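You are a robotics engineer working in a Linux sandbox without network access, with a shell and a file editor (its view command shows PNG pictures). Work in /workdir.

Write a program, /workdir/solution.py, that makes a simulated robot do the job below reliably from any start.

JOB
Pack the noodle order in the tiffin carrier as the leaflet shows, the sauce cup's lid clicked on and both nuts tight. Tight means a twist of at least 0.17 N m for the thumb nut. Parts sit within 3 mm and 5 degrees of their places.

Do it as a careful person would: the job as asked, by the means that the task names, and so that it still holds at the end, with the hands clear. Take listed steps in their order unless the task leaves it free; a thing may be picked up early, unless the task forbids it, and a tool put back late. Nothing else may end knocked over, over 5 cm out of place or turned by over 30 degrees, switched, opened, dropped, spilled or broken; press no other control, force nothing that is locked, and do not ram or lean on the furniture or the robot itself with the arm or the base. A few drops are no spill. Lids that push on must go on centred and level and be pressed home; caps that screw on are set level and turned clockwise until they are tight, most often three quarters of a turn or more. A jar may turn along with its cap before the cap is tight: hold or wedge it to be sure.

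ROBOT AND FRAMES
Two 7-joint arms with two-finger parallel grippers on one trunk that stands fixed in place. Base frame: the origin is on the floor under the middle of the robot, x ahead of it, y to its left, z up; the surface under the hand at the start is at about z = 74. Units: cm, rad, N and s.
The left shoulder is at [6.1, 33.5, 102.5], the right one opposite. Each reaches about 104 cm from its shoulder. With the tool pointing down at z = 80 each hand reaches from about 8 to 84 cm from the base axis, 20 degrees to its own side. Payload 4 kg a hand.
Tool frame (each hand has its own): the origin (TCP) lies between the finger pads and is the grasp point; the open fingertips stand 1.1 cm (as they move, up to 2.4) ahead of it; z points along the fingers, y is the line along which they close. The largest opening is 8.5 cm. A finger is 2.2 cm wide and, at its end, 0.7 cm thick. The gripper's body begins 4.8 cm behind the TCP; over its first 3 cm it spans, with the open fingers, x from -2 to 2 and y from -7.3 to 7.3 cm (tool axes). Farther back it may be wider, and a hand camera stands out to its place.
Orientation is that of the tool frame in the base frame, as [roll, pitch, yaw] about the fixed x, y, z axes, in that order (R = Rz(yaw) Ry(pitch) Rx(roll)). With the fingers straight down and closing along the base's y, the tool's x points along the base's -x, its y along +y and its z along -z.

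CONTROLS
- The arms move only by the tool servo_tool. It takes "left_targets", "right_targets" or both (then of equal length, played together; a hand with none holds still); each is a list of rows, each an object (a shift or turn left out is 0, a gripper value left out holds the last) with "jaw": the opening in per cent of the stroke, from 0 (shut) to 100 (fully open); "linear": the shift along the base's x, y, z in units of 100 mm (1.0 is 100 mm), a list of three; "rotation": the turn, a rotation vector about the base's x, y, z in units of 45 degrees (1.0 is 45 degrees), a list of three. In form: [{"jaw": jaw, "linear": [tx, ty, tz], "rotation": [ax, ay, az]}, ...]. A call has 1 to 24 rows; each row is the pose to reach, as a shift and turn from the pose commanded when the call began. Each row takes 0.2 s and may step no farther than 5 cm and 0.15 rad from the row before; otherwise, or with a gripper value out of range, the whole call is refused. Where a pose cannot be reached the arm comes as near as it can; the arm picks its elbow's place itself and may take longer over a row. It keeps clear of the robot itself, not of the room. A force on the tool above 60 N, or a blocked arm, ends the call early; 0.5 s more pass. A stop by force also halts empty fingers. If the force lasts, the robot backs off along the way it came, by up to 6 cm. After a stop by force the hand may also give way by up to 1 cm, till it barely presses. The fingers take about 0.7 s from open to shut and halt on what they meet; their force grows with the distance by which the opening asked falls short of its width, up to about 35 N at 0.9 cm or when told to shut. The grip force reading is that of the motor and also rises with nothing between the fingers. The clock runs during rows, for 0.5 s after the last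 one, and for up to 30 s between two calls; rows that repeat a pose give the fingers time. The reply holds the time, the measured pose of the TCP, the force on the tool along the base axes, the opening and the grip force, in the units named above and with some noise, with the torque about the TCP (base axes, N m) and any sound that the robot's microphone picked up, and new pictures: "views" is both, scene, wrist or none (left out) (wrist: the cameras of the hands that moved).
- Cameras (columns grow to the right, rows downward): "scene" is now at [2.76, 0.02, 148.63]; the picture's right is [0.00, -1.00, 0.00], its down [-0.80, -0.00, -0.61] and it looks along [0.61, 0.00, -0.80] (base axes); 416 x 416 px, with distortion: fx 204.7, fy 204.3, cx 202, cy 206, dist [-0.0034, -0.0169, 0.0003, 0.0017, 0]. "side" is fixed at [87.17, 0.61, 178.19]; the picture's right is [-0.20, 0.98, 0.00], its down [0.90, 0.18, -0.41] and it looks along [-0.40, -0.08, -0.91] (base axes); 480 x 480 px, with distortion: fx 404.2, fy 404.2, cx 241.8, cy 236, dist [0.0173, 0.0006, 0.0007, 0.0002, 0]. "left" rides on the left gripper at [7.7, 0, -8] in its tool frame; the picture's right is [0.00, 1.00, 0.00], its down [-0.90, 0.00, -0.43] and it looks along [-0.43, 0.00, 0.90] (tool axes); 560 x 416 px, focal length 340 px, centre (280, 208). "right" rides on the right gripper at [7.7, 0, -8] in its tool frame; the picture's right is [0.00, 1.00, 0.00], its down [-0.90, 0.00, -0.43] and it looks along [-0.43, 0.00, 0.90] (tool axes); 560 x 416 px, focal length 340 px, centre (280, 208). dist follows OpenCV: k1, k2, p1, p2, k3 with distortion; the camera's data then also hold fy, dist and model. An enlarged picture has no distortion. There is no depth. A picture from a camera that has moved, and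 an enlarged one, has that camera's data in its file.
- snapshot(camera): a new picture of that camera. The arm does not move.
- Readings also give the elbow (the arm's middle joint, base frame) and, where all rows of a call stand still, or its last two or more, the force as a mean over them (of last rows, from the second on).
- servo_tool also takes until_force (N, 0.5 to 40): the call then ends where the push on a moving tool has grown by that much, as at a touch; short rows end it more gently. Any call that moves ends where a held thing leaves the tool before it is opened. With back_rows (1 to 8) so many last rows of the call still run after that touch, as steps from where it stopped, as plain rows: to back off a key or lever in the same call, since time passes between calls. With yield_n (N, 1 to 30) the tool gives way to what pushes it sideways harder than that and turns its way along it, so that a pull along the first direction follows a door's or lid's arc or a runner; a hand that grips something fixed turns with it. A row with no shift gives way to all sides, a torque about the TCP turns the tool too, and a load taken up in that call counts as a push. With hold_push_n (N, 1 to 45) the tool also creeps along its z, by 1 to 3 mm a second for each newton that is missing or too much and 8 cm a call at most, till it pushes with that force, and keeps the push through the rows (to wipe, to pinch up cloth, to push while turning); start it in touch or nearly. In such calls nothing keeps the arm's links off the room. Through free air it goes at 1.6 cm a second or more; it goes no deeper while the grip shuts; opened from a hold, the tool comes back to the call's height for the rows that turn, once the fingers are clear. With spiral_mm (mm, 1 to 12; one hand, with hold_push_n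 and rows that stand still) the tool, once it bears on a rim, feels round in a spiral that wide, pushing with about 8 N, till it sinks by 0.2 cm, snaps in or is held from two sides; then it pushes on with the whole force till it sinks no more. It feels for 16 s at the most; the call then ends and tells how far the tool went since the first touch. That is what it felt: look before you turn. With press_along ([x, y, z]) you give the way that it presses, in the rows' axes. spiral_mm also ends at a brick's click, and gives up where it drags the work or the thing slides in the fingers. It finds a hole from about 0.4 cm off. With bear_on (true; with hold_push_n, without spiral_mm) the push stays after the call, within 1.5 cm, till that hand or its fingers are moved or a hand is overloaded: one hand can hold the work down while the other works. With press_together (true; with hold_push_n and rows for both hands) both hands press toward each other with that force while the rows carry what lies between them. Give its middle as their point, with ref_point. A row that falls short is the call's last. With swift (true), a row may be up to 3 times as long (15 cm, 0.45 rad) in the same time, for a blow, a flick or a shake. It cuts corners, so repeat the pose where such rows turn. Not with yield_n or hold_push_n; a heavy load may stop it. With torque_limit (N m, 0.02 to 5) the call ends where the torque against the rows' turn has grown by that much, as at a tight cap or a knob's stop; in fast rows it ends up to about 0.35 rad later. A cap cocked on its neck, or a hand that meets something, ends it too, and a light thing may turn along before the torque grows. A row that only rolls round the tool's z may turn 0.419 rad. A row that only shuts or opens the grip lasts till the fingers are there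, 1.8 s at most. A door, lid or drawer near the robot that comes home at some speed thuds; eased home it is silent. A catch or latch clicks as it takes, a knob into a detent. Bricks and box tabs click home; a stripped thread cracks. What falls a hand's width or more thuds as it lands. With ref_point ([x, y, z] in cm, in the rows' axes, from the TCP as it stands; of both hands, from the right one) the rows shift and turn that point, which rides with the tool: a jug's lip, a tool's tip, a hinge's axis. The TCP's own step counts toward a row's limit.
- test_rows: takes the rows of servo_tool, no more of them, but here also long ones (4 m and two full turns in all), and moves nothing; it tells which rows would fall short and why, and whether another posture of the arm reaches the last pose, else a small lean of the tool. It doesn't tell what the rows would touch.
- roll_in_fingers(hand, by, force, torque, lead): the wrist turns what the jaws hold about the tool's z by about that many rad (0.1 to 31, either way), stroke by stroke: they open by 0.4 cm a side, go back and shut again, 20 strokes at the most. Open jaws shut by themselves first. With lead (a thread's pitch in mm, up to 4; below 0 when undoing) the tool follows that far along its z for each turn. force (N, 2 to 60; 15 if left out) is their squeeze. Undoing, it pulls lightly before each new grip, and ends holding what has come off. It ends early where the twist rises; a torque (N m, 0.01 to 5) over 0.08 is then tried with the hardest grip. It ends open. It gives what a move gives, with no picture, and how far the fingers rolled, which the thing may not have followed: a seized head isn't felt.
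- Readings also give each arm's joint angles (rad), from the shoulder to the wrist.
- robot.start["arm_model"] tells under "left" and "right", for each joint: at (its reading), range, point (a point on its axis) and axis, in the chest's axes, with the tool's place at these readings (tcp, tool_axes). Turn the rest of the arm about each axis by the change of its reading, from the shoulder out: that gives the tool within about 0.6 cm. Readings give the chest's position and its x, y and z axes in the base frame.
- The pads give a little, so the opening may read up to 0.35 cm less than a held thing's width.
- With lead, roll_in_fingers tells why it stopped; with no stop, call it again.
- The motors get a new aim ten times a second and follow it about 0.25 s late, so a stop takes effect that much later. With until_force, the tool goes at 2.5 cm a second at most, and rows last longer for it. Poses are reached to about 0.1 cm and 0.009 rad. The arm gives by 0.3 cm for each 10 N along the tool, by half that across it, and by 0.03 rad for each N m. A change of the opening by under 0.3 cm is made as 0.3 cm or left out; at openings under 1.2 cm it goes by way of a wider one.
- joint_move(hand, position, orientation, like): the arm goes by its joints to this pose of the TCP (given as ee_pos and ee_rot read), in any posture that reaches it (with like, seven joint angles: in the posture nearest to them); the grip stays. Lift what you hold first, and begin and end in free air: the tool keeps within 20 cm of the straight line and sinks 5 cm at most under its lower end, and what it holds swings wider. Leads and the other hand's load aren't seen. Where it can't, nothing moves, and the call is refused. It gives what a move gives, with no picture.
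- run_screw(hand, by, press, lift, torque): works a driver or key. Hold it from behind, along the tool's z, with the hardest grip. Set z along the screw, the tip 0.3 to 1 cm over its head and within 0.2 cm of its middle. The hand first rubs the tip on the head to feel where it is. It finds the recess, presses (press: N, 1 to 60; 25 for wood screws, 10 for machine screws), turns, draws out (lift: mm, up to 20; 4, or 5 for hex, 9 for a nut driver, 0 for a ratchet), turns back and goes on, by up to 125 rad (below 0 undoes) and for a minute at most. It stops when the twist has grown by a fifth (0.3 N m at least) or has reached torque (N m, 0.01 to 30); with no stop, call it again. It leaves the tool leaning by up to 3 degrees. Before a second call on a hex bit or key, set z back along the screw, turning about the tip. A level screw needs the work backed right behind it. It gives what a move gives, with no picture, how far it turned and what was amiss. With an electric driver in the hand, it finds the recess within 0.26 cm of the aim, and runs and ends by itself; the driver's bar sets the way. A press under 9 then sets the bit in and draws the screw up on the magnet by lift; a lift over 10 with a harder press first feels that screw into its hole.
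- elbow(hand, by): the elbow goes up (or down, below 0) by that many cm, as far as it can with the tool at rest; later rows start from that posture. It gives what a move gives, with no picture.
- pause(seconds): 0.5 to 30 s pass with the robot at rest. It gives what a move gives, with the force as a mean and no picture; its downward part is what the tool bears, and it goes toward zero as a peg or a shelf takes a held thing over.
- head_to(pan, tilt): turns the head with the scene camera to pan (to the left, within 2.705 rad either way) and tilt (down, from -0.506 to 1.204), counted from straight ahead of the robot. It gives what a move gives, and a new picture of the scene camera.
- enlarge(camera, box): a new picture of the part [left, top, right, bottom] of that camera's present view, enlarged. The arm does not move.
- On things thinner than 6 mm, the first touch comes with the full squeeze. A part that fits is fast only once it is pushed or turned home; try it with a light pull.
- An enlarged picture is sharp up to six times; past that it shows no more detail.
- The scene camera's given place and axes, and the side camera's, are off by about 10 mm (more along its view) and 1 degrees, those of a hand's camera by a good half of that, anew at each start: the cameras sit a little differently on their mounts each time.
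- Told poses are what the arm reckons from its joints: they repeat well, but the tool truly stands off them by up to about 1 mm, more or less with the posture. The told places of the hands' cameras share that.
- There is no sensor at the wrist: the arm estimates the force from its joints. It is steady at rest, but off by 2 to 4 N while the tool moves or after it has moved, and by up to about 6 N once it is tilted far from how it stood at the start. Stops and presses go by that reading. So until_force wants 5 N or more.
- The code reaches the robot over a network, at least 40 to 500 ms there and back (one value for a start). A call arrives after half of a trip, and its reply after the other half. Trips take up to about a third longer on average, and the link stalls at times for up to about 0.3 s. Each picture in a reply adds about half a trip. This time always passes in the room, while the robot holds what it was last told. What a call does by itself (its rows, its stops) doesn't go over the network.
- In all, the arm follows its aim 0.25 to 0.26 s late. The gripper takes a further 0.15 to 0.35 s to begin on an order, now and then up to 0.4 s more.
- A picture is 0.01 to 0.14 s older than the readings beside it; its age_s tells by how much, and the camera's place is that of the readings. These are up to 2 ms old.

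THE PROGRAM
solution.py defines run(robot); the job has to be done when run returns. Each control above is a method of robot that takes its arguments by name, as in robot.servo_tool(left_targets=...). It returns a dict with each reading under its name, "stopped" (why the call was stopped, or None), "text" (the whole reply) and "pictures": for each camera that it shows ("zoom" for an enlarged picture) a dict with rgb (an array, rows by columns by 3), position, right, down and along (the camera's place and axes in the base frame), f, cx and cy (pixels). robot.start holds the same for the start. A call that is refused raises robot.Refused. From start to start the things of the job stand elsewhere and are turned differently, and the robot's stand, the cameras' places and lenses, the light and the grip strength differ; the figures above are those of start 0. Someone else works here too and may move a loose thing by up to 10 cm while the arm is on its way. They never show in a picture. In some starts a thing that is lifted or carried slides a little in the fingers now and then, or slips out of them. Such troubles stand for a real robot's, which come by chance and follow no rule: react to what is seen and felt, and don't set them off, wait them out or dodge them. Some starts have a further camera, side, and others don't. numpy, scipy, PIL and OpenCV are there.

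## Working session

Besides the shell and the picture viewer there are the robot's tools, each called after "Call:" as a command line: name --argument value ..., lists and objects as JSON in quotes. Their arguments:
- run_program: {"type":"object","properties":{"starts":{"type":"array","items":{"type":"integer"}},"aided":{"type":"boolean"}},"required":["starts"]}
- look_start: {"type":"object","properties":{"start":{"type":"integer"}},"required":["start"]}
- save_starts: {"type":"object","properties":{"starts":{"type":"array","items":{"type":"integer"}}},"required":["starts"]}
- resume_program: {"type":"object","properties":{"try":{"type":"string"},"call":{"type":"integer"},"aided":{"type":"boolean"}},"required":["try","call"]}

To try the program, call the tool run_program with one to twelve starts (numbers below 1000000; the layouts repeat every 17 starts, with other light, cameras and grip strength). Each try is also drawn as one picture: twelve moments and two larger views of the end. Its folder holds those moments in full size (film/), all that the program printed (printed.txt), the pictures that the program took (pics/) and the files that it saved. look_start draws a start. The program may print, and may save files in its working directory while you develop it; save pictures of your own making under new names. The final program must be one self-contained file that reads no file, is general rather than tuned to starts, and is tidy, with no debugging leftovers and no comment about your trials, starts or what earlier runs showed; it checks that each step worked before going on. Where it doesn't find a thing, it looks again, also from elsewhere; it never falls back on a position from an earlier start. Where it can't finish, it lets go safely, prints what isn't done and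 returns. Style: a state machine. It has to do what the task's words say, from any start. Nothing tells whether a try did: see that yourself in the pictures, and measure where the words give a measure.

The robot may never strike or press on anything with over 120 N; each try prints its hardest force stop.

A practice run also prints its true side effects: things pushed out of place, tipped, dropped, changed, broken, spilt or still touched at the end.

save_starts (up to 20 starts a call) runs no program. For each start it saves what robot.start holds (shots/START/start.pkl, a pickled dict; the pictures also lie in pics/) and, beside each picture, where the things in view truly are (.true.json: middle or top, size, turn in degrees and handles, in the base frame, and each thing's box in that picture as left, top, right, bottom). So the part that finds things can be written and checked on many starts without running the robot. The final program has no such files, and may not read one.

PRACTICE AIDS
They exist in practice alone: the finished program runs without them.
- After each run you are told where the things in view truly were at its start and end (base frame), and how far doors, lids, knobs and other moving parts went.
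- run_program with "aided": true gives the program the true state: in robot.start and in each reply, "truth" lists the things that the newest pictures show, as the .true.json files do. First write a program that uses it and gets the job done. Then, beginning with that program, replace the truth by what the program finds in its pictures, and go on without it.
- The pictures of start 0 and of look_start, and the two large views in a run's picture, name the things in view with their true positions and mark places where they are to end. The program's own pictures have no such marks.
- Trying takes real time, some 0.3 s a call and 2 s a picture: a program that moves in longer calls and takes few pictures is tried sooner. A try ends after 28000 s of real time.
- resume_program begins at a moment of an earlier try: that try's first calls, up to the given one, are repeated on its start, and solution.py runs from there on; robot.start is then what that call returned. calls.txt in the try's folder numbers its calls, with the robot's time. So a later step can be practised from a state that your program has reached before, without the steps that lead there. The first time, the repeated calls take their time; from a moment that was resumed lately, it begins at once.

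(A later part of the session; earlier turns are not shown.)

```bash
cd /workdir; cat dev/src/70_job*
```

```text
# ---------------------------------------------------------------- the job

class State(enum.Enum):
    START = 'start'
    SURVEY = 'survey'
    CHOOSE = 'choose'
    FIND = 'find'
    CALIBRATE = 'calibrate'
    PLAN = 'plan_step'
    SIGHT = 'sight'
    TAKE = 'take'
    SET_DOWN = 'set_down'
    THREAD = 'thread'
    SET_IN = 'set_in'
    SCREW_ON = 'screw_on'
    PRESS = 'press'
    CHECK = 'check'
    CORRECT = 'correct'
    TIGHTEN = 'tighten'
    RECOVER = 'recover'
    FINISH = 'finish'
    END = 'end'


class Lost(Setback):
    """A part is not where it was last seen."""

    def __init__(self, part):
        super().__init__('the %s is not where it was' % part.name)
        self.part = part


class Step:
    """A part goes on in some way, centred on its base or on the rod of one side, to lie at the height of its seat."""

    def __init__(self, text, part, way, base, seat, side=0, drop=0.0):
        self.text, self.part, self.way, self.base = text, part, way, base
        self.seat, self.side, self.drop = TABLE + seat, side, drop
        self.done, self.rounds = False, 0


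def leaflet_steps(scene):
    frame, (green, yellow, red) = scene.frame, scene.tins
    first, second, third = BASE_TOP + TIN_PITCH * np.arange(3)
    return [Step('stand the frame within reach', frame, State.SET_DOWN, frame, 0),
            Step('green tin on the rods', green, State.THREAD, frame, first),
            Step('skewer in the green tin', scene.skewer, State.SET_IN, green, first + TIN_FLOOR, drop=0.52),
            Step('yellow tin on the rods', yellow, State.THREAD, frame, second),
            Step('noodle nest in the yellow tin', scene.nest, State.SET_IN, yellow, second + TIN_FLOOR),
            Step('red tin on the rods', red, State.THREAD, frame, third),
            Step('sauce cup in the red tin', scene.cup, State.SET_IN, red, third + TIN_FLOOR),
            Step('cup lid on the cup', scene.cap, State.SET_IN, scene.cup, third + TIN_FLOOR + 2.2),
            Step('cup lid clicked on', scene.cap, State.PRESS, red, third + TIN_FLOOR + 2.1),
            Step('tiffin lid on the red tin', scene.lid, State.SET_IN, red, 15.0),
            Step('handle on the rods', scene.handle, State.THREAD, frame, 16.0),
            Step('nut on the left rod', scene.nuts[0], State.SCREW_ON, frame, 18.5, 1),
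            Step('nut on the right rod', scene.nuts[1], State.SCREW_ON, frame, 18.5, -1),
            Step('right nut tight', scene.nuts[1], State.TIGHTEN, frame, 18.1, -1),
            Step('left nut tight', scene.nuts[0], State.TIGHTEN, frame, 18.1, 1)]


HIGH = TABLE + 32        # the height of the TCP at which the hands clear everything on the table
SURVEY = {'left': ((40, 38, -45), (63, 38, -35), (58, 14, -40), (38, 14, -55)),
          'right': ((40, -46, 45), (65, -46, 30), (62, -22, 45), (38, -22, 55))}
DITHER = [vec(0, 0, 0)] * 2 + [0.15 * heading(angle) for angle in np.radians((0, 180, 90, 270))]
ROUNDS = 10              # how often a step is begun before it is given up


class Job:
    """The state machine. Each state is a method that gives the next state."""

    def __init__(self, robot):
        self.arms = [Arm(robot, 'left'), Arm(robot, 'right')]
        self.scene = Scene()
        self.steps = leaflet_steps(self.scene)
        self.step = self.plan = None
        self.held = None         # the pose of the planned part in the tool's axes, while it is in the hand
        self.lost = None
        self.misses = []
        self.survey_views = []

    def run(self):
        state, setbacks = State.START, 0
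        while state is not State.END:
            _TAG[0] = state.name + ' ' + (self.step.part.name if self.step else '')  #D
            dbg('==', _TAG[0])  #D
            try:
                state = getattr(self, state.value)()
                if state is State.CHOOSE:
                    setbacks = 0
            except Setback as setback:
                print('%s: %s' % (state.name, setback))
                dbg('SETBACK', setback)  #D
                setbacks += 1
                if isinstance(setback, Lost):
                    self.lost = setback.part
                state = State.RECOVER if setbacks < 5 else State.FINISH

    # ---- getting about

    def other(self, arm):
        return self.arms[1 - self.arms.index(arm)]

    def travel(self, arm, goal, jaw=None, floor=ENTRY):
        load = self.plan.part if self.held is not None and arm is self.plan.arm else None
        body = Body(max(arm.opening, jaw or 0), load and load.shape, self.held)
        arm.follow(route(arm, goal, body, self.scene.points(load), floor), jaw)
        arm.raise_elbow()

    def park(self, arm, floor=ENTRY):
        spot = tool_pose((40, arm.sign * 42, HIGH), -arm.sign * rad(45))
        if norm(arm.pose.p - spot.p) > 3:
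            kept = tool_pose(spot.p, yaw_and_lean(arm.pose)[0])
            handy = arm.margin(kept) > 3 and abs(arm.wound_yaw(kept) - arm.yaw_now()) < 1
            self.travel(arm, kept if handy else spot, floor=floor)

    def go(self, arm, goal, jaw=None, floor=ENTRY):
        """Takes an arm to the goal, the other one out of its way."""
        self.park(self.other(arm))
        self.travel(arm, goal, jaw, floor)

    def circle(self, arm, target, distances):
        """Takes the camera to one viewpoint after another, each on a new side of the target."""
        sides = []

        def merit(option):
            pose, awkwardness = option
            return 3 * min([abs(wrap(pose.yaw - yaw)) for yaw in sides] + [1.2]) - awkwardness
        for distance in distances:
            options = viewpoints(arm, target, distance, self.scene.points())
            if options:
                self.go(arm, max(options, key=merit)[0], STROKE)
                sides.append(arm.pose.yaw)
                yield

    def place(self):
        """Where the present step's part belongs."""
        step, frame = self.step, self.scene.frame.pose
        middle = frame((self.scene.rod(step.side) * ROD_X, 0, 0)) if step.side else step.base.pose.p
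        return upright(middle, frame.yaw).at_height(step.seat)

    def aim(self):
        """The planned pose of the part at its place, as that was last seen."""
        place, planned = self.place(), self.plan.target
        yaw = planned.yaw if self.plan.part.shape.round else planned.yaw + wrap(place.yaw - planned.yaw, math.pi)
        return upright(place.p, yaw)

    def load(self):
        return self.plan.arm.pose @ self.held

    # ---- looking

    def match(self, shape, pose, view, slack, frame=None):
        """Finds a thing of this shape near the pose in a close view, or gives None."""
        jobs, slack = [(shape.outline, view)], vec(*slack)
        _p = pose  #D
        blur = max(0.15, 0.4 * slack[0])
        pose, score = search(jobs, pose, slack, np.geomspace(blur, 0.08, 4), frame or pose)
        pose, share = fit(jobs, pose, slack, (0.15, 0.1, 0.06, 0.04), frame or pose)
        dbg('   match %.2f %.2f' % (score, share), pose, 'moved', pose.p - _p.p, np.degrees(rotvec_of(pose.R @ _p.R.T)))  #D
        return pose if share > 0.3 else None

    def sight_carrier(self, arm):
        scene = self.scene
        pose = self.match(scene.carrier_shape(), scene.frame.pose, arm.snapshot(), (0.5, 0.5, 0, 0, 0, 0.05))
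        _truth('frame')  #D
        if pose is None:
            raise Lost(scene.frame)
        scene.move_carrier(pose)

    def sight_tips(self, arm, sides):
        frame = self.scene.frame.pose
        free = min(1.5, ROD_TOP + TABLE - self.step.seat - 0.1 if self.step.side else 1.5)
        jobs = [(partial(tip_outline, side=s, length=free),
                 arm.zoom(frame([(s * ROD_X, 0, ROD_TOP), (s * ROD_X, 0, ROD_TOP - 2)]), 25)) for s in sides]
        pose, share = fit(jobs, frame, (0.2, 0.2, 0, 0, 0, 0.02 * (len(sides) - 1)), (0.2, 0.15, 0.1, 0.05, 0.03))
        dbg('   tips %.2f' % share, pose, 'moved', pose.p - frame.p, '%.2f' % math.degrees(wrap(pose.yaw - frame.yaw)))  #D
        if share < 0.4:
            raise Lost(self.scene.frame)
        self.scene.move_carrier(pose)

    def look_down(self, aside=0.0):
        """Holds the open hand over the place as it will hold the part there."""
        arm = self.plan.arm
        pose = self.aim().at_height(ENTRY) @ self.plan.grip.pose
        self.go(arm, max((pose.moved(s * aside * pose.R[:, 1]) for s in SIDES), key=arm.margin), STROKE)

    def inspect_load(self):
        """Looks how the part lies in the hand."""
        plan, pose = self.plan, self.load()
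        arm, axis = plan.arm, pose.R[:, 2]
        along = unit(np.cross(arm.pose.R[:, 1], axis))
        hinge = Pose(pose((0, 0, plan.grip.pose.p[2] - 1.6)), np.c_[along, np.cross(axis, along), axis])
        view = arm.zoom(pose(plan.part.shape.skin), 25)
        pose = self.match(plan.part.shape, pose, view, plan.hold.play, hinge)
        _truth(plan.part.name.split()[-1] if plan.part.shape is not TIN else plan.part.name)  #D
        if pose is None:
            raise Setback('the %s does not lie in the hand as it should' % plan.part.name)
        self.held = arm.pose.inv() @ pose

    def watch_carrier(self):
        """Makes sure, with the part in hand, that the carrier is still where it was sighted."""
        scene, plan = self.scene, self.plan
        view = plan.arm.snapshot().cover(plan.part.shape.hull, self.load())
        jobs = [(scene.carrier_shape().outline, view)]
        if sum(len(trace.points) for trace in traces_of(jobs, scene.frame.pose, 0.1)) > 20:
            pose, share = fit(jobs, scene.frame.pose, (0.2, 0.2, 0, 0, 0, 0.01), (0.25, 0.15, 0.08, 0.05))
            dbg('   guard %.2f' % share, pose.p - scene.frame.pose.p, sum(len(trace.points) for trace in traces_of(jobs, pose, 0.1)))  #D
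            if share < 0.25 or norm(pose.p - scene.frame.pose.p) > 0.45:
                raise Lost(scene.frame)

    # ---- handling

    def bring_over(self):
        """Carries the part over its place. Gives the pose in which it is to be let go."""
        plan, aim = self.plan, self.aim().up(self.step.drop)
        self.go(plan.arm, aim.at_height(ENTRY) @ self.held.inv())
        self.inspect_load()
        self.watch_carrier()
        if self.step.drop:
            aim = aim.up(max(0.0, (aim @ plan.grip.pose).p[2] - (aim @ self.held.inv()).p[2]))
        tool = aim @ self.held.inv()
        askew = norm(rotvec_of(self.held.R @ plan.grip.pose.R))
        dbg('   aim', aim, 'askew %.3f gap %.2f' % (askew, Body(plan.hold.narrow).gap(tool, self.scene.points(plan.part))))  #D
        if askew > 0.25 or Body(plan.hold.narrow).gap(tool, self.scene.points(plan.part)) < 0:
            raise Setback('the %s has slid too far in the fingers' % plan.part.name)
        return aim

    def lower_load(self, aim, height, level=0.0, force=6):
        """Lowers the part to the height, its middle at this level over the aim's. Gives the height that it reaches."""
        arm = self.plan.arm
        arm.lower(arm.pose.p + aim.at_height(height)(level * UP) - self.load()(level * UP), force)
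        dbg('   load at', self.load(), 'wanted %.2f' % height)  #D
        return self.load().p[2]

    def let_go(self, pose):
        """Opens the hand round a part that rests at this pose, and lifts it clear."""
        plan = self.plan
        plan.arm.grip(plan.hold.narrow)
        plan.part.pose, self.held = pose, None
        plan.arm.move(plan.arm.pose.up(hover_height(plan.part.shape, plan.grip, plan.hold.narrow)))

    # ---- the states

    def start(self):
        for arm in self.arms:
            self.park(arm, HIGH - 2)
        return State.SURVEY

    def survey(self):
        """Looks over the whole table, and once more from other places if something is missing."""
        scene, views = self.scene, []
        loose = [part for part in scene.parts if not part.packed]
        for arm in self.arms:
            if arm.pad_jobs is None:
                arm.measure_pads()
        for shift, swing in ((vec(0, 0, 0), 0), (vec(-5, 5, 0), -25), (vec(-2, -5, 0), 25)):
            for arm in self.arms:
                for x, y, yaw in SURVEY[arm.side]:
                    self.go(arm, tool_pose(vec(x, y, HIGH) + shift, rad(yaw + swing)), STROKE)
                    views.append((arm, arm.snapshot()))
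            for part in loose:
                if part is not scene.frame:
                    part.pose = None
            missing = scene.recognise(loose, [view for _, view in views])
            if not missing:
                break
            scene.phantoms = []
        self.survey_views, self.lost = views, scene.frame if scene.frame in missing else None
        self.steps[0].done = scene.tins[0].packed
        return State.CHOOSE

    def choose(self):
        self.step = step = next((step for step in self.steps if not step.done), None)
        if step is None or step.rounds >= ROUNDS:
            return State.FINISH
        step.rounds += 1
        if self.lost or step.part.pose is None or self.scene.frame.pose is None:
            return State.FIND
        if not all(arm.calibrated for arm in self.arms):
            return State.CALIBRATE
        return step.way if step.way in (State.PRESS, State.TIGHTEN) else State.PLAN

    def find(self):
        """Looks for a lost part round its last place, else all over the table."""
        part, scene = self.lost, self.scene
        if part is None or part.pose is None:
            return State.SURVEY
        place = part.pose.at_height(TABLE + part.shape.height / 2).p
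        for arm in sorted(self.arms, key=lambda arm: norm(place - arm.shoulder)):
            views = []
            for _ in self.circle(arm, place, (33, 33, 36)):
                views.append(arm.snapshot())
                if len(views) > 1 and not scene.recognise([part], views, place - 14, place + 14):
                    self.lost = None
                    self.steps[0].done = scene.tins[0].packed or self.steps[0].done and part is not scene.frame
                    return State.CHOOSE
            if views:
                break
        return State.SURVEY

    def calibrate(self):
        """Settles how each camera sits on its hand, from views of a tin."""
        scene = self.scene
        for arm in self.arms[::-1]:
            tins = [tin for tin in scene.tins if tin.pose is not None]
            if not tins:
                return State.FIND
            if arm.calibrated:
                continue
            tin = min(tins, key=lambda tin: norm(tin.pose.p - arm.shoulder))
            jobs = [(tin_outline, arm.zoom(tin.points(), 20)) for _ in self.circle(arm, tin.pose(5 * UP), (22, 30) * 2)]
            pose = search(jobs, tin.pose, (0.6, 0.6, 0, 0, 0, 0.07), (0.4, 0.3, 0.2))[0]
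            mount, pose = refined_mount(arm.mount, arm.pad_jobs, jobs, pose)
            shares = [support(traces_of([job], pose, 0.05)) for job in jobs]
            dbg('   mount', mount.p - CAMERA.p, 1000 * rotvec_of(mount.R @ CAMERA.R.T), 'change', mount.p - arm.mount.p, 1000 * rotvec_of(mount.R @ arm.mount.R.T), np.array(shares), pose)  #D
            _truth(tin.name)  #D
            if len(shares) < 2 or min(shares) < 0.45:
                raise Lost(tin)
            arm.mount, arm.calibrated, tin.pose = mount, True, pose
        for arm, view in self.survey_views:
            view.mount = arm.mount
        scene.refine([view for _, view in self.survey_views])
        return State.CHOOSE

    def plan_step(self):
        step, scene = self.step, self.scene
        if step.part is scene.frame:
            stations = Stations(self.arms, scene)
            step.done = stations.suits()
            if step.done:
                return State.CHOOSE
            self.plan = stations.plan()
        else:
            on_table = step.part.pose.p[2] < TABLE + 1.2
            self.plan = Planner(self.arms, scene, step.part).pack(self.place().up(step.drop), on_table)
        if self.plan is None:
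            print('no way is free to carry the %s' % step.part.name)
            return State.SURVEY
        dbg('   plan', self.plan.arm.side, 'packs' * self.plan.packs, self.plan.start, '->', self.plan.target, 'lean %.0f' % math.degrees(math.pi - self.plan.grip.pose.tilt), self.plan.opening)  #D
        step.part.pose = self.plan.start
        return State.SIGHT if self.plan.packs else State.TAKE

    def sight(self):
        """Measures the place with the same camera, and from the same side, that will see the part go there."""
        step, arm, scene = self.step, self.plan.arm, self.scene
        self.look_down(5.0 if step.part is scene.handle else 0.0)
        self.sight_carrier(arm)
        if step.base is scene.frame:
            self.sight_tips(arm, [scene.rod(step.side)] if step.side else SIDES)
        else:
            base = step.base
            pose = self.match(base.shape, base.pose, arm.zoom(base.points(), 20), (0.3, 0.3, 0, 0, 0, 0.01))
            _truth(base.name)  #D
            if pose is None:
                raise Lost(scene.frame)
            base.pose = pose
        return State.TAKE

    def take(self):
        plan = self.plan
        arm, part, hold = plan.arm, plan.part, plan.hold
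        rise = hover_height(part.shape, plan.grip, plan.opening)

        def hover():
            return part.pose @ plan.grip.pose.up(rise)
        self.go(arm, hover(), plan.opening)
        pose = self.match(part.shape, part.pose, arm.zoom(part.points(), 30), part.shape.slack)
        _truth(part.name.split()[-1] if part.shape is not TIN else part.name)  #D
        if pose is None:
            if any(miss.shape is part.shape and norm(miss.pose.p - part.pose.p) < 1.5 for miss in self.misses):
                self.scene.phantoms.append(Part('', part.shape, part.pose))
            self.misses.append(Part('', part.shape, part.pose))
            raise Lost(part)
        moved = np.linalg.norm(pose(part.shape.skin) - part.points(), axis=1).max()
        part.pose = plan.start = pose
        if moved > 1.2:
            return State.CHOOSE
        arm.move(hover())
        if arm.lower((pose @ plan.grip.pose).p, 8, pose.R[:, 2]) > 0.25:
            raise Lost(part)
        arm.grip(hold.squeeze)
        if not hold.fits(arm.opening):
            raise Lost(part)
        self.held, part.packed = plan.grip.pose.inv(), False
        arm.move(arm.pose.up(2), step=1.0)
        if not hold.fits(arm.opening):
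            raise Setback('the %s has not come along' % part.name)
        return self.step.way if plan.packs else State.SET_DOWN

    def set_down(self):
        plan = self.plan
        floor = TABLE + 8 if plan.part is self.scene.frame else ENTRY
        self.go(plan.arm, plan.target.up(2) @ self.held.inv(), floor=floor)
        if self.lower_load(plan.target, plan.target.p[2] - 0.3) > plan.target.p[2] + 1.2:
            print('the %s has come down on something' % plan.part.name)
            self.lost = self.lost or plan.part
        self.let_go(plan.target)
        if plan.part is self.scene.frame:
            self.lost = plan.part
        return State.CHOOSE

    def thread(self):
        """Slips a part's two holes over the rods and lets it down to its seat."""
        plan, aim = self.plan, self.bring_over()
        level = EAR_TOP if plan.part.shape is TIN else BAR_TOP
        holes, flush = [(s * ROD_X, 0, level) for s in SIDES], TABLE + ROD_TOP - level

        def slid(before):
            self.inspect_load()
            dbg('   slid', np.linalg.norm(self.held(holes) - before(holes), axis=1))  #D
            return np.linalg.norm(self.held(holes) - before(holes), axis=1).max()
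        for shift in DITHER:
            poise = aim.moved(shift).at_height(flush + 1.3)
            plan.arm.move(poise @ self.held.inv())
            self.inspect_load()
            if norm(rotvec_of(self.load().R @ poise.R.T)) > 0.01:
                plan.arm.move(poise @ self.held.inv())
            before = self.held
            if self.lower_load(poise, flush - 0.35, level) < flush - 0.15 and slid(before) < 0.25:
                break
        else:
            raise Setback('the %s does not go onto the rods' % plan.part.name)
        self.lower_load(poise, aim.p[2] - 0.2, level)
        self.inspect_load()
        if self.load().p[2] > aim.p[2] + 0.35:
            raise Setback('the %s is stuck above its seat' % plan.part.name)
        self.let_go(aim)
        return State.CHECK

    def set_in(self):
        plan, aim = self.plan, self.bring_over()
        plan.arm.sounds.clear()
        plan.arm.move(*(aim.at_height(z) @ self.held.inv() for z in (ENTRY, aim.p[2] + 2.5)), step=3.0)
        if self.lower_load(aim, aim.p[2] - (0 if self.step.drop else 0.15)) > aim.p[2] + 0.45:
            raise Setback('the %s does not go down to its seat' % plan.part.name)
        self.let_go(aim.at_height(self.step.seat))
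        return State.CHECK

    def press(self):
        """Pushes the cup's lid home with shut fingertips, harder each time, until it clicks."""
        arm, cap = self.plan.arm, self.scene.cap
        touch = cap.pose @ Grip((0, 0, CAP_TOP), 0).pose
        self.go(arm, touch.at_height(ENTRY + 2.4), 0)
        arm.move(touch.up(0.6), step=3.0)
        for force in (12, 16, 22, 28):
            arm.play([arm.pose.up(-depth) for depth in np.arange(1, 13) * 0.17], until_force=force)
            arm.move(touch.up(0.4))
            if any('snap' in sound or 'click' in sound for sound in arm.sounds):
                return State.CHECK
        self.steps[self.steps.index(self.step) - 1].done = cap.packed = False
        raise Setback('the cup lid does not click')

    def screw_on(self):
        """Sets a nut on its rod and gives it its first turns."""
        plan, aim = self.plan, self.bring_over()
        arm, tip = plan.arm, TABLE + ROD_TOP
        for shift in DITHER[1:]:
            poise = aim.moved(shift).at_height(tip + 0.7)
            arm.move(poise @ self.held.inv())
            if self.lower_load(poise, tip - 0.7) < tip - 0.12:
                break
        else:
            raise Setback('the nut does not go onto its rod')
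        plan.part.pose, self.held = aim, None
        arm.call('roll_in_fingers', hand=arm.side, by=11, lead=1)
        arm.move(arm.pose.up(2.5))
        return State.CHECK

    def check(self):
        """Looks whether the part lies in its place."""
        step, arm = self.step, self.plan.arm
        part, base = step.part, step.base
        self.look_down()
        view = arm.zoom(np.vstack([part.points(), base.points()]) if base.shape is TIN else part.points(), 25)
        loose = step.way in (State.SET_IN, State.PRESS)
        slack = (0.6, 0.6, 0.05, 0, 0, 0.1 * (not part.shape.round)) if loose else (0.15, 0.15, 0.2, 0.005, 0.02, 0.01)
        pose = self.match(part.shape, self.aim(), view, slack)
        _truth(part.name.split()[-1] if part.shape is not TIN else part.name, base.name)  #D
        part.packed = pose is not None
        if pose is None:
            raise Lost(part)
        part.pose = pose
        if base.shape is TIN:
            view.cover(part.shape.hull, pose)
            base.pose = fit([(tin_outline, view)], base.pose, (0.1, 0.1, 0, 0, 0, 0.005), (0.15, 0.08, 0.04))[0]
        error = self.aim().inv() @ pose
        dbg('   ERROR', part.name, error, 'base', base.pose)  #D
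        if abs(error.p[2]) > 0.45 or error.tilt > 0.05:
            part.packed = False
            raise Setback('the %s does not lie flat on its seat' % part.name)
        if loose and (norm(error.p[:2]) > 0.22 or abs(error.yaw) > 0.06) and step.rounds < ROUNDS - 1:
            step.rounds += 2
            return State.CORRECT
        step.done = True
        return State.CHOOSE

    def correct(self):
        """Takes the part again where it lies in its tin, and shifts it to its place."""
        plan, step = self.plan, self.step
        arm, grip = plan.arm, plan.grip.pose.up(step.drop)
        tool, goal = plan.part.pose @ grip, self.aim() @ grip
        if Body(plan.hold.narrow).gap(tool, self.scene.points(plan.part)) < 0:
            plan.part.packed = False
            return State.CHOOSE
        self.go(arm, tool.at_height(arm.pose.p[2]), plan.hold.narrow)
        arm.move(tool.up(3), step=3.0)
        if arm.lower(tool.p) < 0.25:
            arm.grip(plan.hold.squeeze)
            arm.move(goal.up(0.3 * (not step.drop)), step=0.3)
            arm.lower(goal.p)
        self.let_go(self.aim())
        return State.CHECK

    def tighten(self):
        """One hand keeps the carrier from turning by the other nut, while this nut is screwed down."""
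        step, scene = self.step, self.scene
        turner, holder = self.arms[::step.side]
        hold, rod = HOLDS[NUT], scene.rod(step.side)

        def over(place, tips, yaw):
            return tool_pose(vec(*place[:2], TABLE + tips + tips_ahead(hold.width)), yaw)
        across = max((scene.frame.pose.yaw + flip for flip in EITHER_WAY),
                     key=lambda yaw: min(turner.margin(over(self.place().p, 19, yaw + s * 0.8)) for s in SIDES))
        self.go(turner, over(self.place().p, 20.7, across), STROKE)
        self.sight_carrier(turner)
        steady = scene.frame.pose @ Grip((-rod * ROD_X, 0, 18.5), hold.width, math.pi * (rod < 0), -0.5).pose
        self.travel(holder, steady.up(3), hold.wide)
        holder.lower(steady.p, 8)
        holder.grip(hold.squeeze)
        nut = self.match(NUT, step.part.pose, turner.zoom(step.part.points(), 30), (0.3, 0.3, 0, 0, 0, 0))
        _truth('nut', 'frame')  #D
        if nut is None or not hold.fits(holder.opening):
            raise Setback('a nut is not on its rod')
        turner.grip(hold.narrow + 0.4)
        turner.move(over(nut.p, 20.7, across))
        turner.lower(over(nut.p, 19.15, across).p)
        turner.call('roll_in_fingers', hand=turner.side, by=30, torque=0.2, lead=1)
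        axis = turner.pose.p
        for _ in range(6):
            begin = over(axis, 19.5, across + 0.8)
            turner.follow(turner.path([turner.pose.at_height(begin.p[2]), begin], turn=0.14, unwind=begin))
            turner.lower(over(axis, 18.45, 0).p)
            turner.grip(hold.squeeze)
            step.done = hold.fits(turner.opening) and turner.twist(1.7, 0.3)
            turner.grip(hold.narrow)
            if step.done:
                break
        holder.grip(hold.wide)
        for arm in (holder, turner):
            arm.move(arm.pose.up(2.5))
        self.park(holder)
        turner.snapshot()  #D
        _truth('nut', 'frame')  #D
        return State.CHOOSE

    def recover(self):
        """Puts down what is in the hand, and clears the hands."""
        plan = self.plan
        for arm in self.arms:
            arm.call('pause', seconds=0.5)
        if self.held is not None:
            if plan.hold.fits(plan.arm.opening):
                plan.target = plan.start
                return State.SET_DOWN
            plan.part.pose, self.held = upright(self.load().at_height(TABLE).p), None
            self.lost = plan.part
        for arm in self.arms:
            if arm.opening < STROKE - 1:
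                arm.grip(arm.opening + 0.9)
        for arm in self.arms:
            self.park(arm)
        return State.CHOOSE

    def finish(self):
        for arm in self.arms:
            try:
                if self.held is not None and arm is self.plan.arm:
                    arm.lower(arm.pose.p - (self.load().p[2] - TABLE) * UP)
                    self.held = None
                if arm.opening < STROKE - 1:
                    arm.grip(arm.opening + 0.9)
                self.park(arm)
            except Setback as setback:
                print('the %s hand may not be clear: %s' % (arm.side, setback))
        undone = [step.text for step in self.steps if not step.done]
        print('Not done: ' + '; '.join(undone) if undone else 'The order is packed and both nuts are tight.')
        return State.END


def run(robot):
    Job(robot).run()
```

```bash
cd /workdir; cat dev/src/05* dev/src/10* dev/src/15* dev/src/20*
```

```text
import pickle, time as _time  #D
import numpy as _np  #D
_np.set_printoptions(precision=2, suppress=True, linewidth=170)  #D
_LOG = open('log.txt', 'w')  #D
_NOW = [0.0, 0]  #D
_PICS = []  #D
_TRUTH = {}  #D
def dbg(*a):  #D
    print('%4d %6.1f' % (_NOW[1], _NOW[0]), *a, file=_LOG); _LOG.flush()  #D
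def _note(name, r):  #D
    _NOW[1] += 1  #D
    _NOW[0] = r.get('time', _NOW[0])  #D
    if r.get('truth'): _TRUTH['now'] = r['truth']  #D
    return ' | '.join(l for l in r['text'].split('\n') if not (l.startswith(('time:', 'left_', 'right_', 'chest', 'head pan')) or 'joints allow' in l))  #D
_TAG = ['']  #D
def _keep(view, side, opening):  #D
    with open('views.pkl', 'ab') as f:  #D
        import cv2  #D
        pickle.dump(dict(call=_NOW[1], tag=_TAG[0], png=cv2.imencode('.png', view.rgb)[1], f=view.f, c=view.centre, side=side, opening=opening,  #D
                         tool=(view.tool.p, view.tool.R), mount=(view.mount.p, view.mount.R), truth=_TRUTH.get('now')), f)  #D
def _truth(*names):  #D
    for t in _TRUTH.get('now') or []:  #D
        if any(n in t['name'] for n in names): dbg('   TRUTH', t['name'], t['centre'], t['yaw'], t['tilt'], t['foot_top_z'])  #D
import enum
import itertools
import math
import re
from functools import partial

import cv2
import numpy as np
from scipy.spatial import ConvexHull, cKDTree
from scipy.spatial.transform import Rotation

# ---------------------------------------------------------------- poses

UP = np.array([0.0, 0.0, 1.0])
DOWN = np.diag([-1.0, 1.0, -1.0])      # tool axes with the fingers down, at yaw 0
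TURN = 2 * math.pi
rad = math.radians


def vec(*values):
    return np.array(values, float)


def norm(v):
    return float(np.linalg.norm(v))


def unit(v):
    return v / np.maximum(np.linalg.norm(v, axis=-1, keepdims=True), 1e-9)


def wrap(angle, period=TURN):
    return (angle + period / 2) % period - period / 2


def heading(angle):
    return vec(math.cos(angle), math.sin(angle), 0)


def bearing(v):
    return math.atan2(v[1], v[0])


def turned(rotvec):
    return cv2.Rodrigues(np.array(rotvec, float))[0]


def rotvec_of(R):
    return Rotation.from_matrix(R).as_rotvec()


def rz(angle):
    return turned([0, 0, angle])


def lean_between(a, b):
    """The shortest turn, as a rotation vector, that takes direction a to b."""
    axis = np.cross(a, b)
    return unit(axis) * math.atan2(norm(axis), float(a @ b))


class Pose:
    """A rigid placement: origin p and axes R (columns)."""

    def __init__(self, p, R=None):
        self.p = np.array(p, float)
        self.R = np.eye(3) if R is None else R

    def __matmul__(self, other):
        return Pose(self.p + self.R @ other.p, self.R @ other.R)

    def __call__(self, points):
        return np.asarray(points, float) @ self.R.T + self.p

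    def inv(self):
        return Pose(-self.R.T @ self.p, self.R.T)

    def moved(self, shift):
        return Pose(self.p + shift, self.R)

    def up(self, height):
        return self.moved(height * UP)

    def at_height(self, z):
        return self.up(z - self.p[2])

    @property
    def yaw(self):
        return bearing(self.R[:, 0])

    @property
    def tilt(self):
        return math.acos(min(1.0, max(-1.0, self.R[2, 2])))

    def __repr__(self):  #D
        return '<%.2f %.2f %.2f yaw %.1f tilt %.1f>' % (*self.p, math.degrees(self.yaw), math.degrees(self.tilt))  #D


def upright(p, yaw=0.0):
    return Pose(p, rz(yaw))


def tool_pose(p, yaw, lean=(0, 0, 0)):
    return Pose(p, turned(lean) @ rz(yaw) @ DOWN)


def yaw_and_lean(pose):
    """Splits a tool pose into a turn about the vertical and a lean off it."""
    lean = lean_between(-UP, pose.R[:, 2])
    return bearing((turned(-lean) @ pose.R @ DOWN)[:, 0]), lean


class Setback(Exception):
    """A step did not go as planned and has to be begun anew."""



# ---------------------------------------------------------------- solids
#
# A hull is an array with one row for each block: its middle, its half sizes and the radius
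# by which its upright edges are rounded.

SIDES = (1, -1)
STROKE = 8.52


def block(low, high, rounding=0.0):
    low, high = np.minimum(low, high), np.maximum(low, high)
    return np.r_[(low + high) / 2, (high - low) / 2, rounding]


def puck(radius, low, high, x=0.0):
    return block((x - radius, -radius, low), (x + radius, radius, high), radius)


def skin_of(hull, spacing=1.3):
    """Points on the faces of these blocks."""
    points = []
    for row in hull:
        half = row[3:6]
        grid = np.array(list(itertools.product(*(np.linspace(-h, h, math.ceil(2 * h / spacing) + 1) for h in half))))
        grid = grid[(abs(grid) == half).any(1)]
        if row[6]:
            grid[:, :2] *= (abs(grid[:, :2]).max(1) / np.maximum(np.linalg.norm(grid[:, :2], axis=1), 1e-6))[:, None]
        points.append(grid + row[:3])
    return np.vstack(points)


def gap(hull, pose, points):
    """The least distance, up to 4 cm, from the points to the hull at this pose."""
    local = pose.inv()(points)
    low, high = (hull[:, :3] - hull[:, 3:6]).min(0) - 4, (hull[:, :3] + hull[:, 3:6]).max(0) + 4
    local = local[((local > low) & (local < high)).all(1)]
    if not len(local):
        return 4.0
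    beyond = abs(local[:, None] - hull[:, :3]) - hull[:, 3:6]
    corner = beyond[..., :2] + hull[:, 6:]
    across = np.linalg.norm(np.maximum(corner, 0), axis=-1) + np.minimum(corner.max(-1), 0) - hull[:, 6]
    outside = np.hypot(np.maximum(across, 0), np.maximum(beyond[..., 2], 0))
    return min(4.0, float((outside + np.minimum(np.maximum(across, beyond[..., 2]), 0)).min()))


def lowest(hull, pose):
    """The height of the hull's lowest corner."""
    return float((pose(hull[:, :3])[:, 2] - hull[:, 3:6] @ abs(pose.R[2])).min())


def tips_ahead(opening):
    """How far the fingertips stand ahead of the TCP."""
    return float(np.interp(opening, [0, 1.7, 4.3, 6.5, STROKE], [2.44, 2.44, 2.22, 1.78, 1.1]))


def finger_hull(opening):
    """The fingers and their knuckles, in tool axes."""
    half, tip = opening / 2, tips_ahead(opening)
    hull = []
    for s in SIDES:
        for depth, inner, outer, back, front in (
                (1.1, half, half + 0.7, tip - 0.7, tip), (1.1, half, half + 1.35, tip - 4.2, tip - 0.7),
                (1.45, half, half + 2.9, tip - 5.0, tip - 4.15), (1.45, half, min(half + 4.2, 7.4), -5, tip - 4.8),
                (1.45, half, 7.4, -10, -4.8)):
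            hull.append(block((-depth, s * inner, back), (depth, s * outer, front)))
    return np.array(hull)


def gripper_hull(opening):
    """The fingers with the gripper's body, its cameras and the wrist, in tool axes."""
    inner = opening / 2 + 2
    return np.vstack([finger_hull(opening), block((-2, -inner, -10), (2, inner, -4)), puck(3.9, -22, -9.8),
                      puck(4.8, -36, -22), block((-5.4, -1.6, -12.2), (-3.0, 1.6, -8.1)),
                      block((6.2, -1.25, -11.6), (9.8, 1.25, -8.0)), block((3.5, -0.6, -12.6), (7.0, 0.6, -10)),
                      block((0, -4.5, -17.2), (7.9, 4.5, -14.1))])

# ---------------------------------------------------------------- the arms

WRIST = 30.95            # from the wrist's centre to the TCP
UPPER_ARM, FOREARM, REACH = 42.08, 31.43, 72.9
FAR_SIDE = -20           # how far a hand goes over to the other arm's side
CAMERA = Pose([7.69, 0, -8.0], np.array([[0, -0.9027, -0.4302], [1, 0, 0], [0, -0.4302, 0.9027]]))
PICTURE = (560, 416)
FOCAL = 340.1
FIELD = vec(*PICTURE) / 2 / FOCAL


class Arm:
    """One arm with its gripper and hand camera."""

    def __init__(self, robot, side):
        self.robot, self.side = robot, side
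        self.sign = 1 if side == 'left' else -1
        self.shoulder = vec(6.0, self.sign * 33.5, 102.5)
        self.mount, self.pad_jobs, self.calibrated = CAMERA, None, False
        self.sounds = []
        self.read(robot.start)

    def read(self, reply):
        def get(name):
            return reply[self.side + '_' + name]
        self.pose = Pose(get('ee_pos'), Rotation.from_euler('xyz', get('ee_rot')).as_matrix())
        self.force = vec(*reply.get(self.side + '_mean force', get('wrist_force')))  #D
        self.torque = vec(*get('torque'))  #D
        self.opening = get('opening')
        self.joints = get('joint angles')
        self.elbow = vec(*get('elbow'))
        self.sounds += re.findall(r'heard: (.*)', reply['text'])

    def call(self, control, **arguments):
        try:
            reply = getattr(self.robot, control)(**arguments)
        except self.robot.Refused as refusal:
            dbg('REFUSED', control, refusal)  #D
            raise Setback('%s was refused: %s' % (control, refusal))
        _x = _note(control, reply)  #D
        self.read(reply)
        _y, _l = yaw_and_lean(self.pose)  #D
        dbg(self.side[0], control[:5], self.pose.p, 'yaw %.1f' % math.degrees(_y), 'lean', np.degrees(_l[:2]), 'F', self.force, 'Tz %.2f' % self.torque[2], 'op', self.opening, reply[self.side + '_gripper_force'], 'q467 %.2f %.2f %.2f sw %.0f' % (self.joints[3], self.joints[5], self.joints[6], math.degrees(self.swivel())), _x.replace('the force on the tool changed by as much as was asked; the commanded pose now lies on the row\'s line, as far along as the tool got', 'TOUCH'))  #D
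        if 'left the tool' in (reply['stopped'] or ''):
            raise Setback('a part slipped out of the %s hand' % self.side)
        return reply

    # ---- what the arm can reach

    def wrist_of(self, pose):
        return pose.p - WRIST * pose.R[:, 2] - self.shoulder

    def wound_yaw(self, pose):
        """The tool's yaw, counted in the one turn that the last joint covers."""
        azimuth = bearing(self.wrist_of(pose))
        return azimuth + (yaw_and_lean(pose)[0] - azimuth) % TURN

    def stretch(self, pose):
        """How much farther the arm could reach at this pose."""
        distance = norm(self.wrist_of(pose))
        return min(REACH - distance, distance - 30)

    def spare(self, point):
        """How much farther the arm could reach with its TCP at this point and the fingers down."""
        return min(REACH - math.dist(point + WRIST * UP, self.shoulder), self.sign * point[1] - FAR_SIDE)

    def margin(self, pose):
        """Room left at this pose before a joint's end, in cm of reach (10 degrees count as 2 cm)."""
        wrist, spare = self.wrist_of(pose), self.stretch(pose)
        if spare < 0:
            return spare
        distance = norm(wrist)
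        bend = math.acos((distance ** 2 + FOREARM ** 2 - UPPER_ARM ** 2) / (2 * distance * FOREARM))
        elevation = math.asin(wrist[2] / distance) - bend
        forearm = heading(bearing(wrist)) * math.cos(elevation) + UP * math.sin(elevation)
        pitch_room = 2.0 - math.acos(float(forearm @ pose.R[:, 2]))
        roll_room = math.pi - 0.25 - abs(self.wound_yaw(pose) - bearing(wrist) - math.pi)
        return min(spare, 11.5 * pitch_room, 11.5 * roll_room)

    def swivel(self):
        """How far the elbow has swung aside from straight up."""
        axis = unit(self.wrist_of(self.pose))
        elbow = self.elbow - self.shoulder
        top = unit(UP - axis * axis[2])
        return math.atan2(elbow @ np.cross(axis, top), elbow @ top)

    def raise_elbow(self):
        axis = unit(self.wrist_of(self.pose))
        elbow = self.elbow - self.shoulder
        radius = norm(elbow - axis * (elbow @ axis))
        sunk = radius * (1 - math.cos(self.swivel()))
        if sunk > 1.5:
            self.call('elbow', hand=self.side, by=sunk)

    # ---- moves

    def yaw_now(self):
        guess = bearing(self.wrist_of(self.pose)) + math.pi - self.sign * self.joints[6]
        return guess + wrap(yaw_and_lean(self.pose)[0] - guess)

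    def play(self, poses, jaw=None, **options):
        """One call that runs through these poses."""
        rows = [{'linear': list((q.p - self.pose.p) / 10),
                 'rotation': list(rotvec_of(q.R @ self.pose.R.T) / (math.pi / 4))} for q in poses]
        if jaw is not None:
            rows[0]['jaw'] = min(100.0, max(0.0, 100 * jaw / STROKE))
        return self.call('servo_tool', **{self.side + '_targets': rows}, **options)

    def path(self, goals, step=4.0, turn=0.135, unwind=None):
        """Rows along straight lines through the goals; on the way to unwind, the last joint gets back in its range."""
        rows, p = [], self.pose.p
        yaw, lean = self.yaw_now(), yaw_and_lean(self.pose)[1]
        for goal in goals:
            goal_yaw, goal_lean = yaw_and_lean(goal)
            goal_yaw = self.wound_yaw(goal) if goal is unwind else yaw + wrap(goal_yaw - yaw)
            angle = math.hypot(goal_yaw - yaw, norm(goal_lean - lean)) * 1.04
            count = math.ceil(max(norm(goal.p - p) / step, angle / turn))
            for share in np.arange(1, count + 1) / max(count, 1):
                rows.append(tool_pose(p + share * (goal.p - p), yaw + share * (goal_yaw - yaw),
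                                      lean + share * (goal_lean - lean)))
            p, yaw, lean = goal.p, goal_yaw, goal_lean
        return rows + [goals[-1]]

    def follow(self, rows, jaw=None):
        """Goes through free air; a stop or a shortfall is a setback."""
        while rows:
            size = math.ceil(len(rows) / math.ceil(len(rows) / 24))
            batch, rows = rows[:size], rows[size:]
            reply = self.play(batch, jaw)
            jaw = None
            if not reply['stopped'] and not self.stands_at(batch[-1]):
                reply = self.play(self.path(batch[-1:])[:24])
            if reply['stopped']:
                raise Setback('the %s arm was stopped: %s' % (self.side, reply['stopped']))
            if not self.stands_at(batch[-1]):
                raise Setback('the %s arm fell short' % self.side)

    def move(self, *goals, step=2.0):
        self.follow(self.path(goals, step))

    def stands_at(self, goal):
        return norm(self.pose.p - goal.p) < 0.6 and norm(rotvec_of(self.pose.R @ goal.R.T)) < 0.04

    def lower(self, point, force=6, axis=UP, step=1.0):
        """Brings the TCP down the axis to the point, without turning, or to what it meets. Gives the way left."""
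        left = float((self.pose.p - point) @ axis)
        for _ in range(4):
            heights = np.linspace(left, 0, min(22, math.ceil(abs(left) / step)) + 1)[1:]
            reply = self.play([Pose(point + h * axis, self.pose.R) for h in (*heights, 0)], until_force=force)
            before, left = left, float((self.pose.p - point) @ axis)
            if not reply['stopped'] or before - left < 0.25 or left < 0.1:
                break
        return left

    def grip(self, opening):
        self.play([self.pose] * 5, opening)

    def twist(self, angle, torque):
        """Turns what it holds clockwise, by the angle at most. Tells whether that has stood firm against the torque."""
        end, stops = self.yaw_now() - angle, 0
        while stops < 3 and self.yaw_now() > end + 0.1:
            turns = np.arange(0.05, min(0.6, self.yaw_now() - end), 0.05)
            reply = self.play([Pose(self.pose.p, rz(-turn) @ self.pose.R) for turn in turns], torque_limit=torque)
            if reply['stopped'] and 'torque grew' not in reply['stopped']:
                raise Setback('the %s arm was stopped: %s' % (self.side, reply['stopped']))
            stops += bool(reply['stopped'])
        return stops == 3

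    # ---- pictures

    def view_of(self, picture):
        view = View(picture, self.pose, self.mount)
        _keep(view, self.side, self.opening)  #D
        return view

    def snapshot(self):
        reply = self.robot.snapshot(camera=self.side)
        _note('snapshot', reply)  #D
        return self.view_of(reply['pictures'][self.side]).cover(finger_hull(self.opening), self.pose)

    def measure_pads(self):
        """Finds how the camera sits on the hand from pictures of the finger pads."""
        _TAG[0] = 'pads'  #D
        self.grip(0)
        shut = self.enlarge(vec(280, 297), 180)
        self.grip(STROKE)
        opened = [self.enlarge(vec(column, 326), 220) for column in (130, 430)]
        self.mount, self.pad_jobs, share = mount_from_pads(shut, opened)
        dbg('   pads %.2f' % share)  #D
        _TAG[0] = 'survey'  #D

    def pixels(self, points):
        q = (self.pose @ self.mount).inv()(points)
        return vec(*PICTURE) / 2 + FOCAL * q[..., :2] / np.maximum(q[..., 2:], 0.1)

    def enlarge(self, centre, width):
        width = min(max(width, PICTURE[0] / 6), PICTURE[0])
        half = vec(*PICTURE) * width / PICTURE[0] / 2
        centre = np.clip(centre, half, vec(*PICTURE) - half)
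        reply = self.robot.enlarge(camera=self.side, box=[int(round(v)) for v in (*(centre - half), *(centre + half))])
        _note('enlarge', reply)  #D
        return self.view_of(reply['pictures']['zoom'])

    def zoom(self, points, border=8):
        """An enlarged picture that just holds these points."""
        pixels = np.clip(self.pixels(points), 0, PICTURE)
        low, high = pixels.min(0) - border, pixels.max(0) + border
        view = self.enlarge((low + high) / 2, max((high - low) * vec(1, PICTURE[0] / PICTURE[1])))
        return view.cover(finger_hull(self.opening), self.pose)
```

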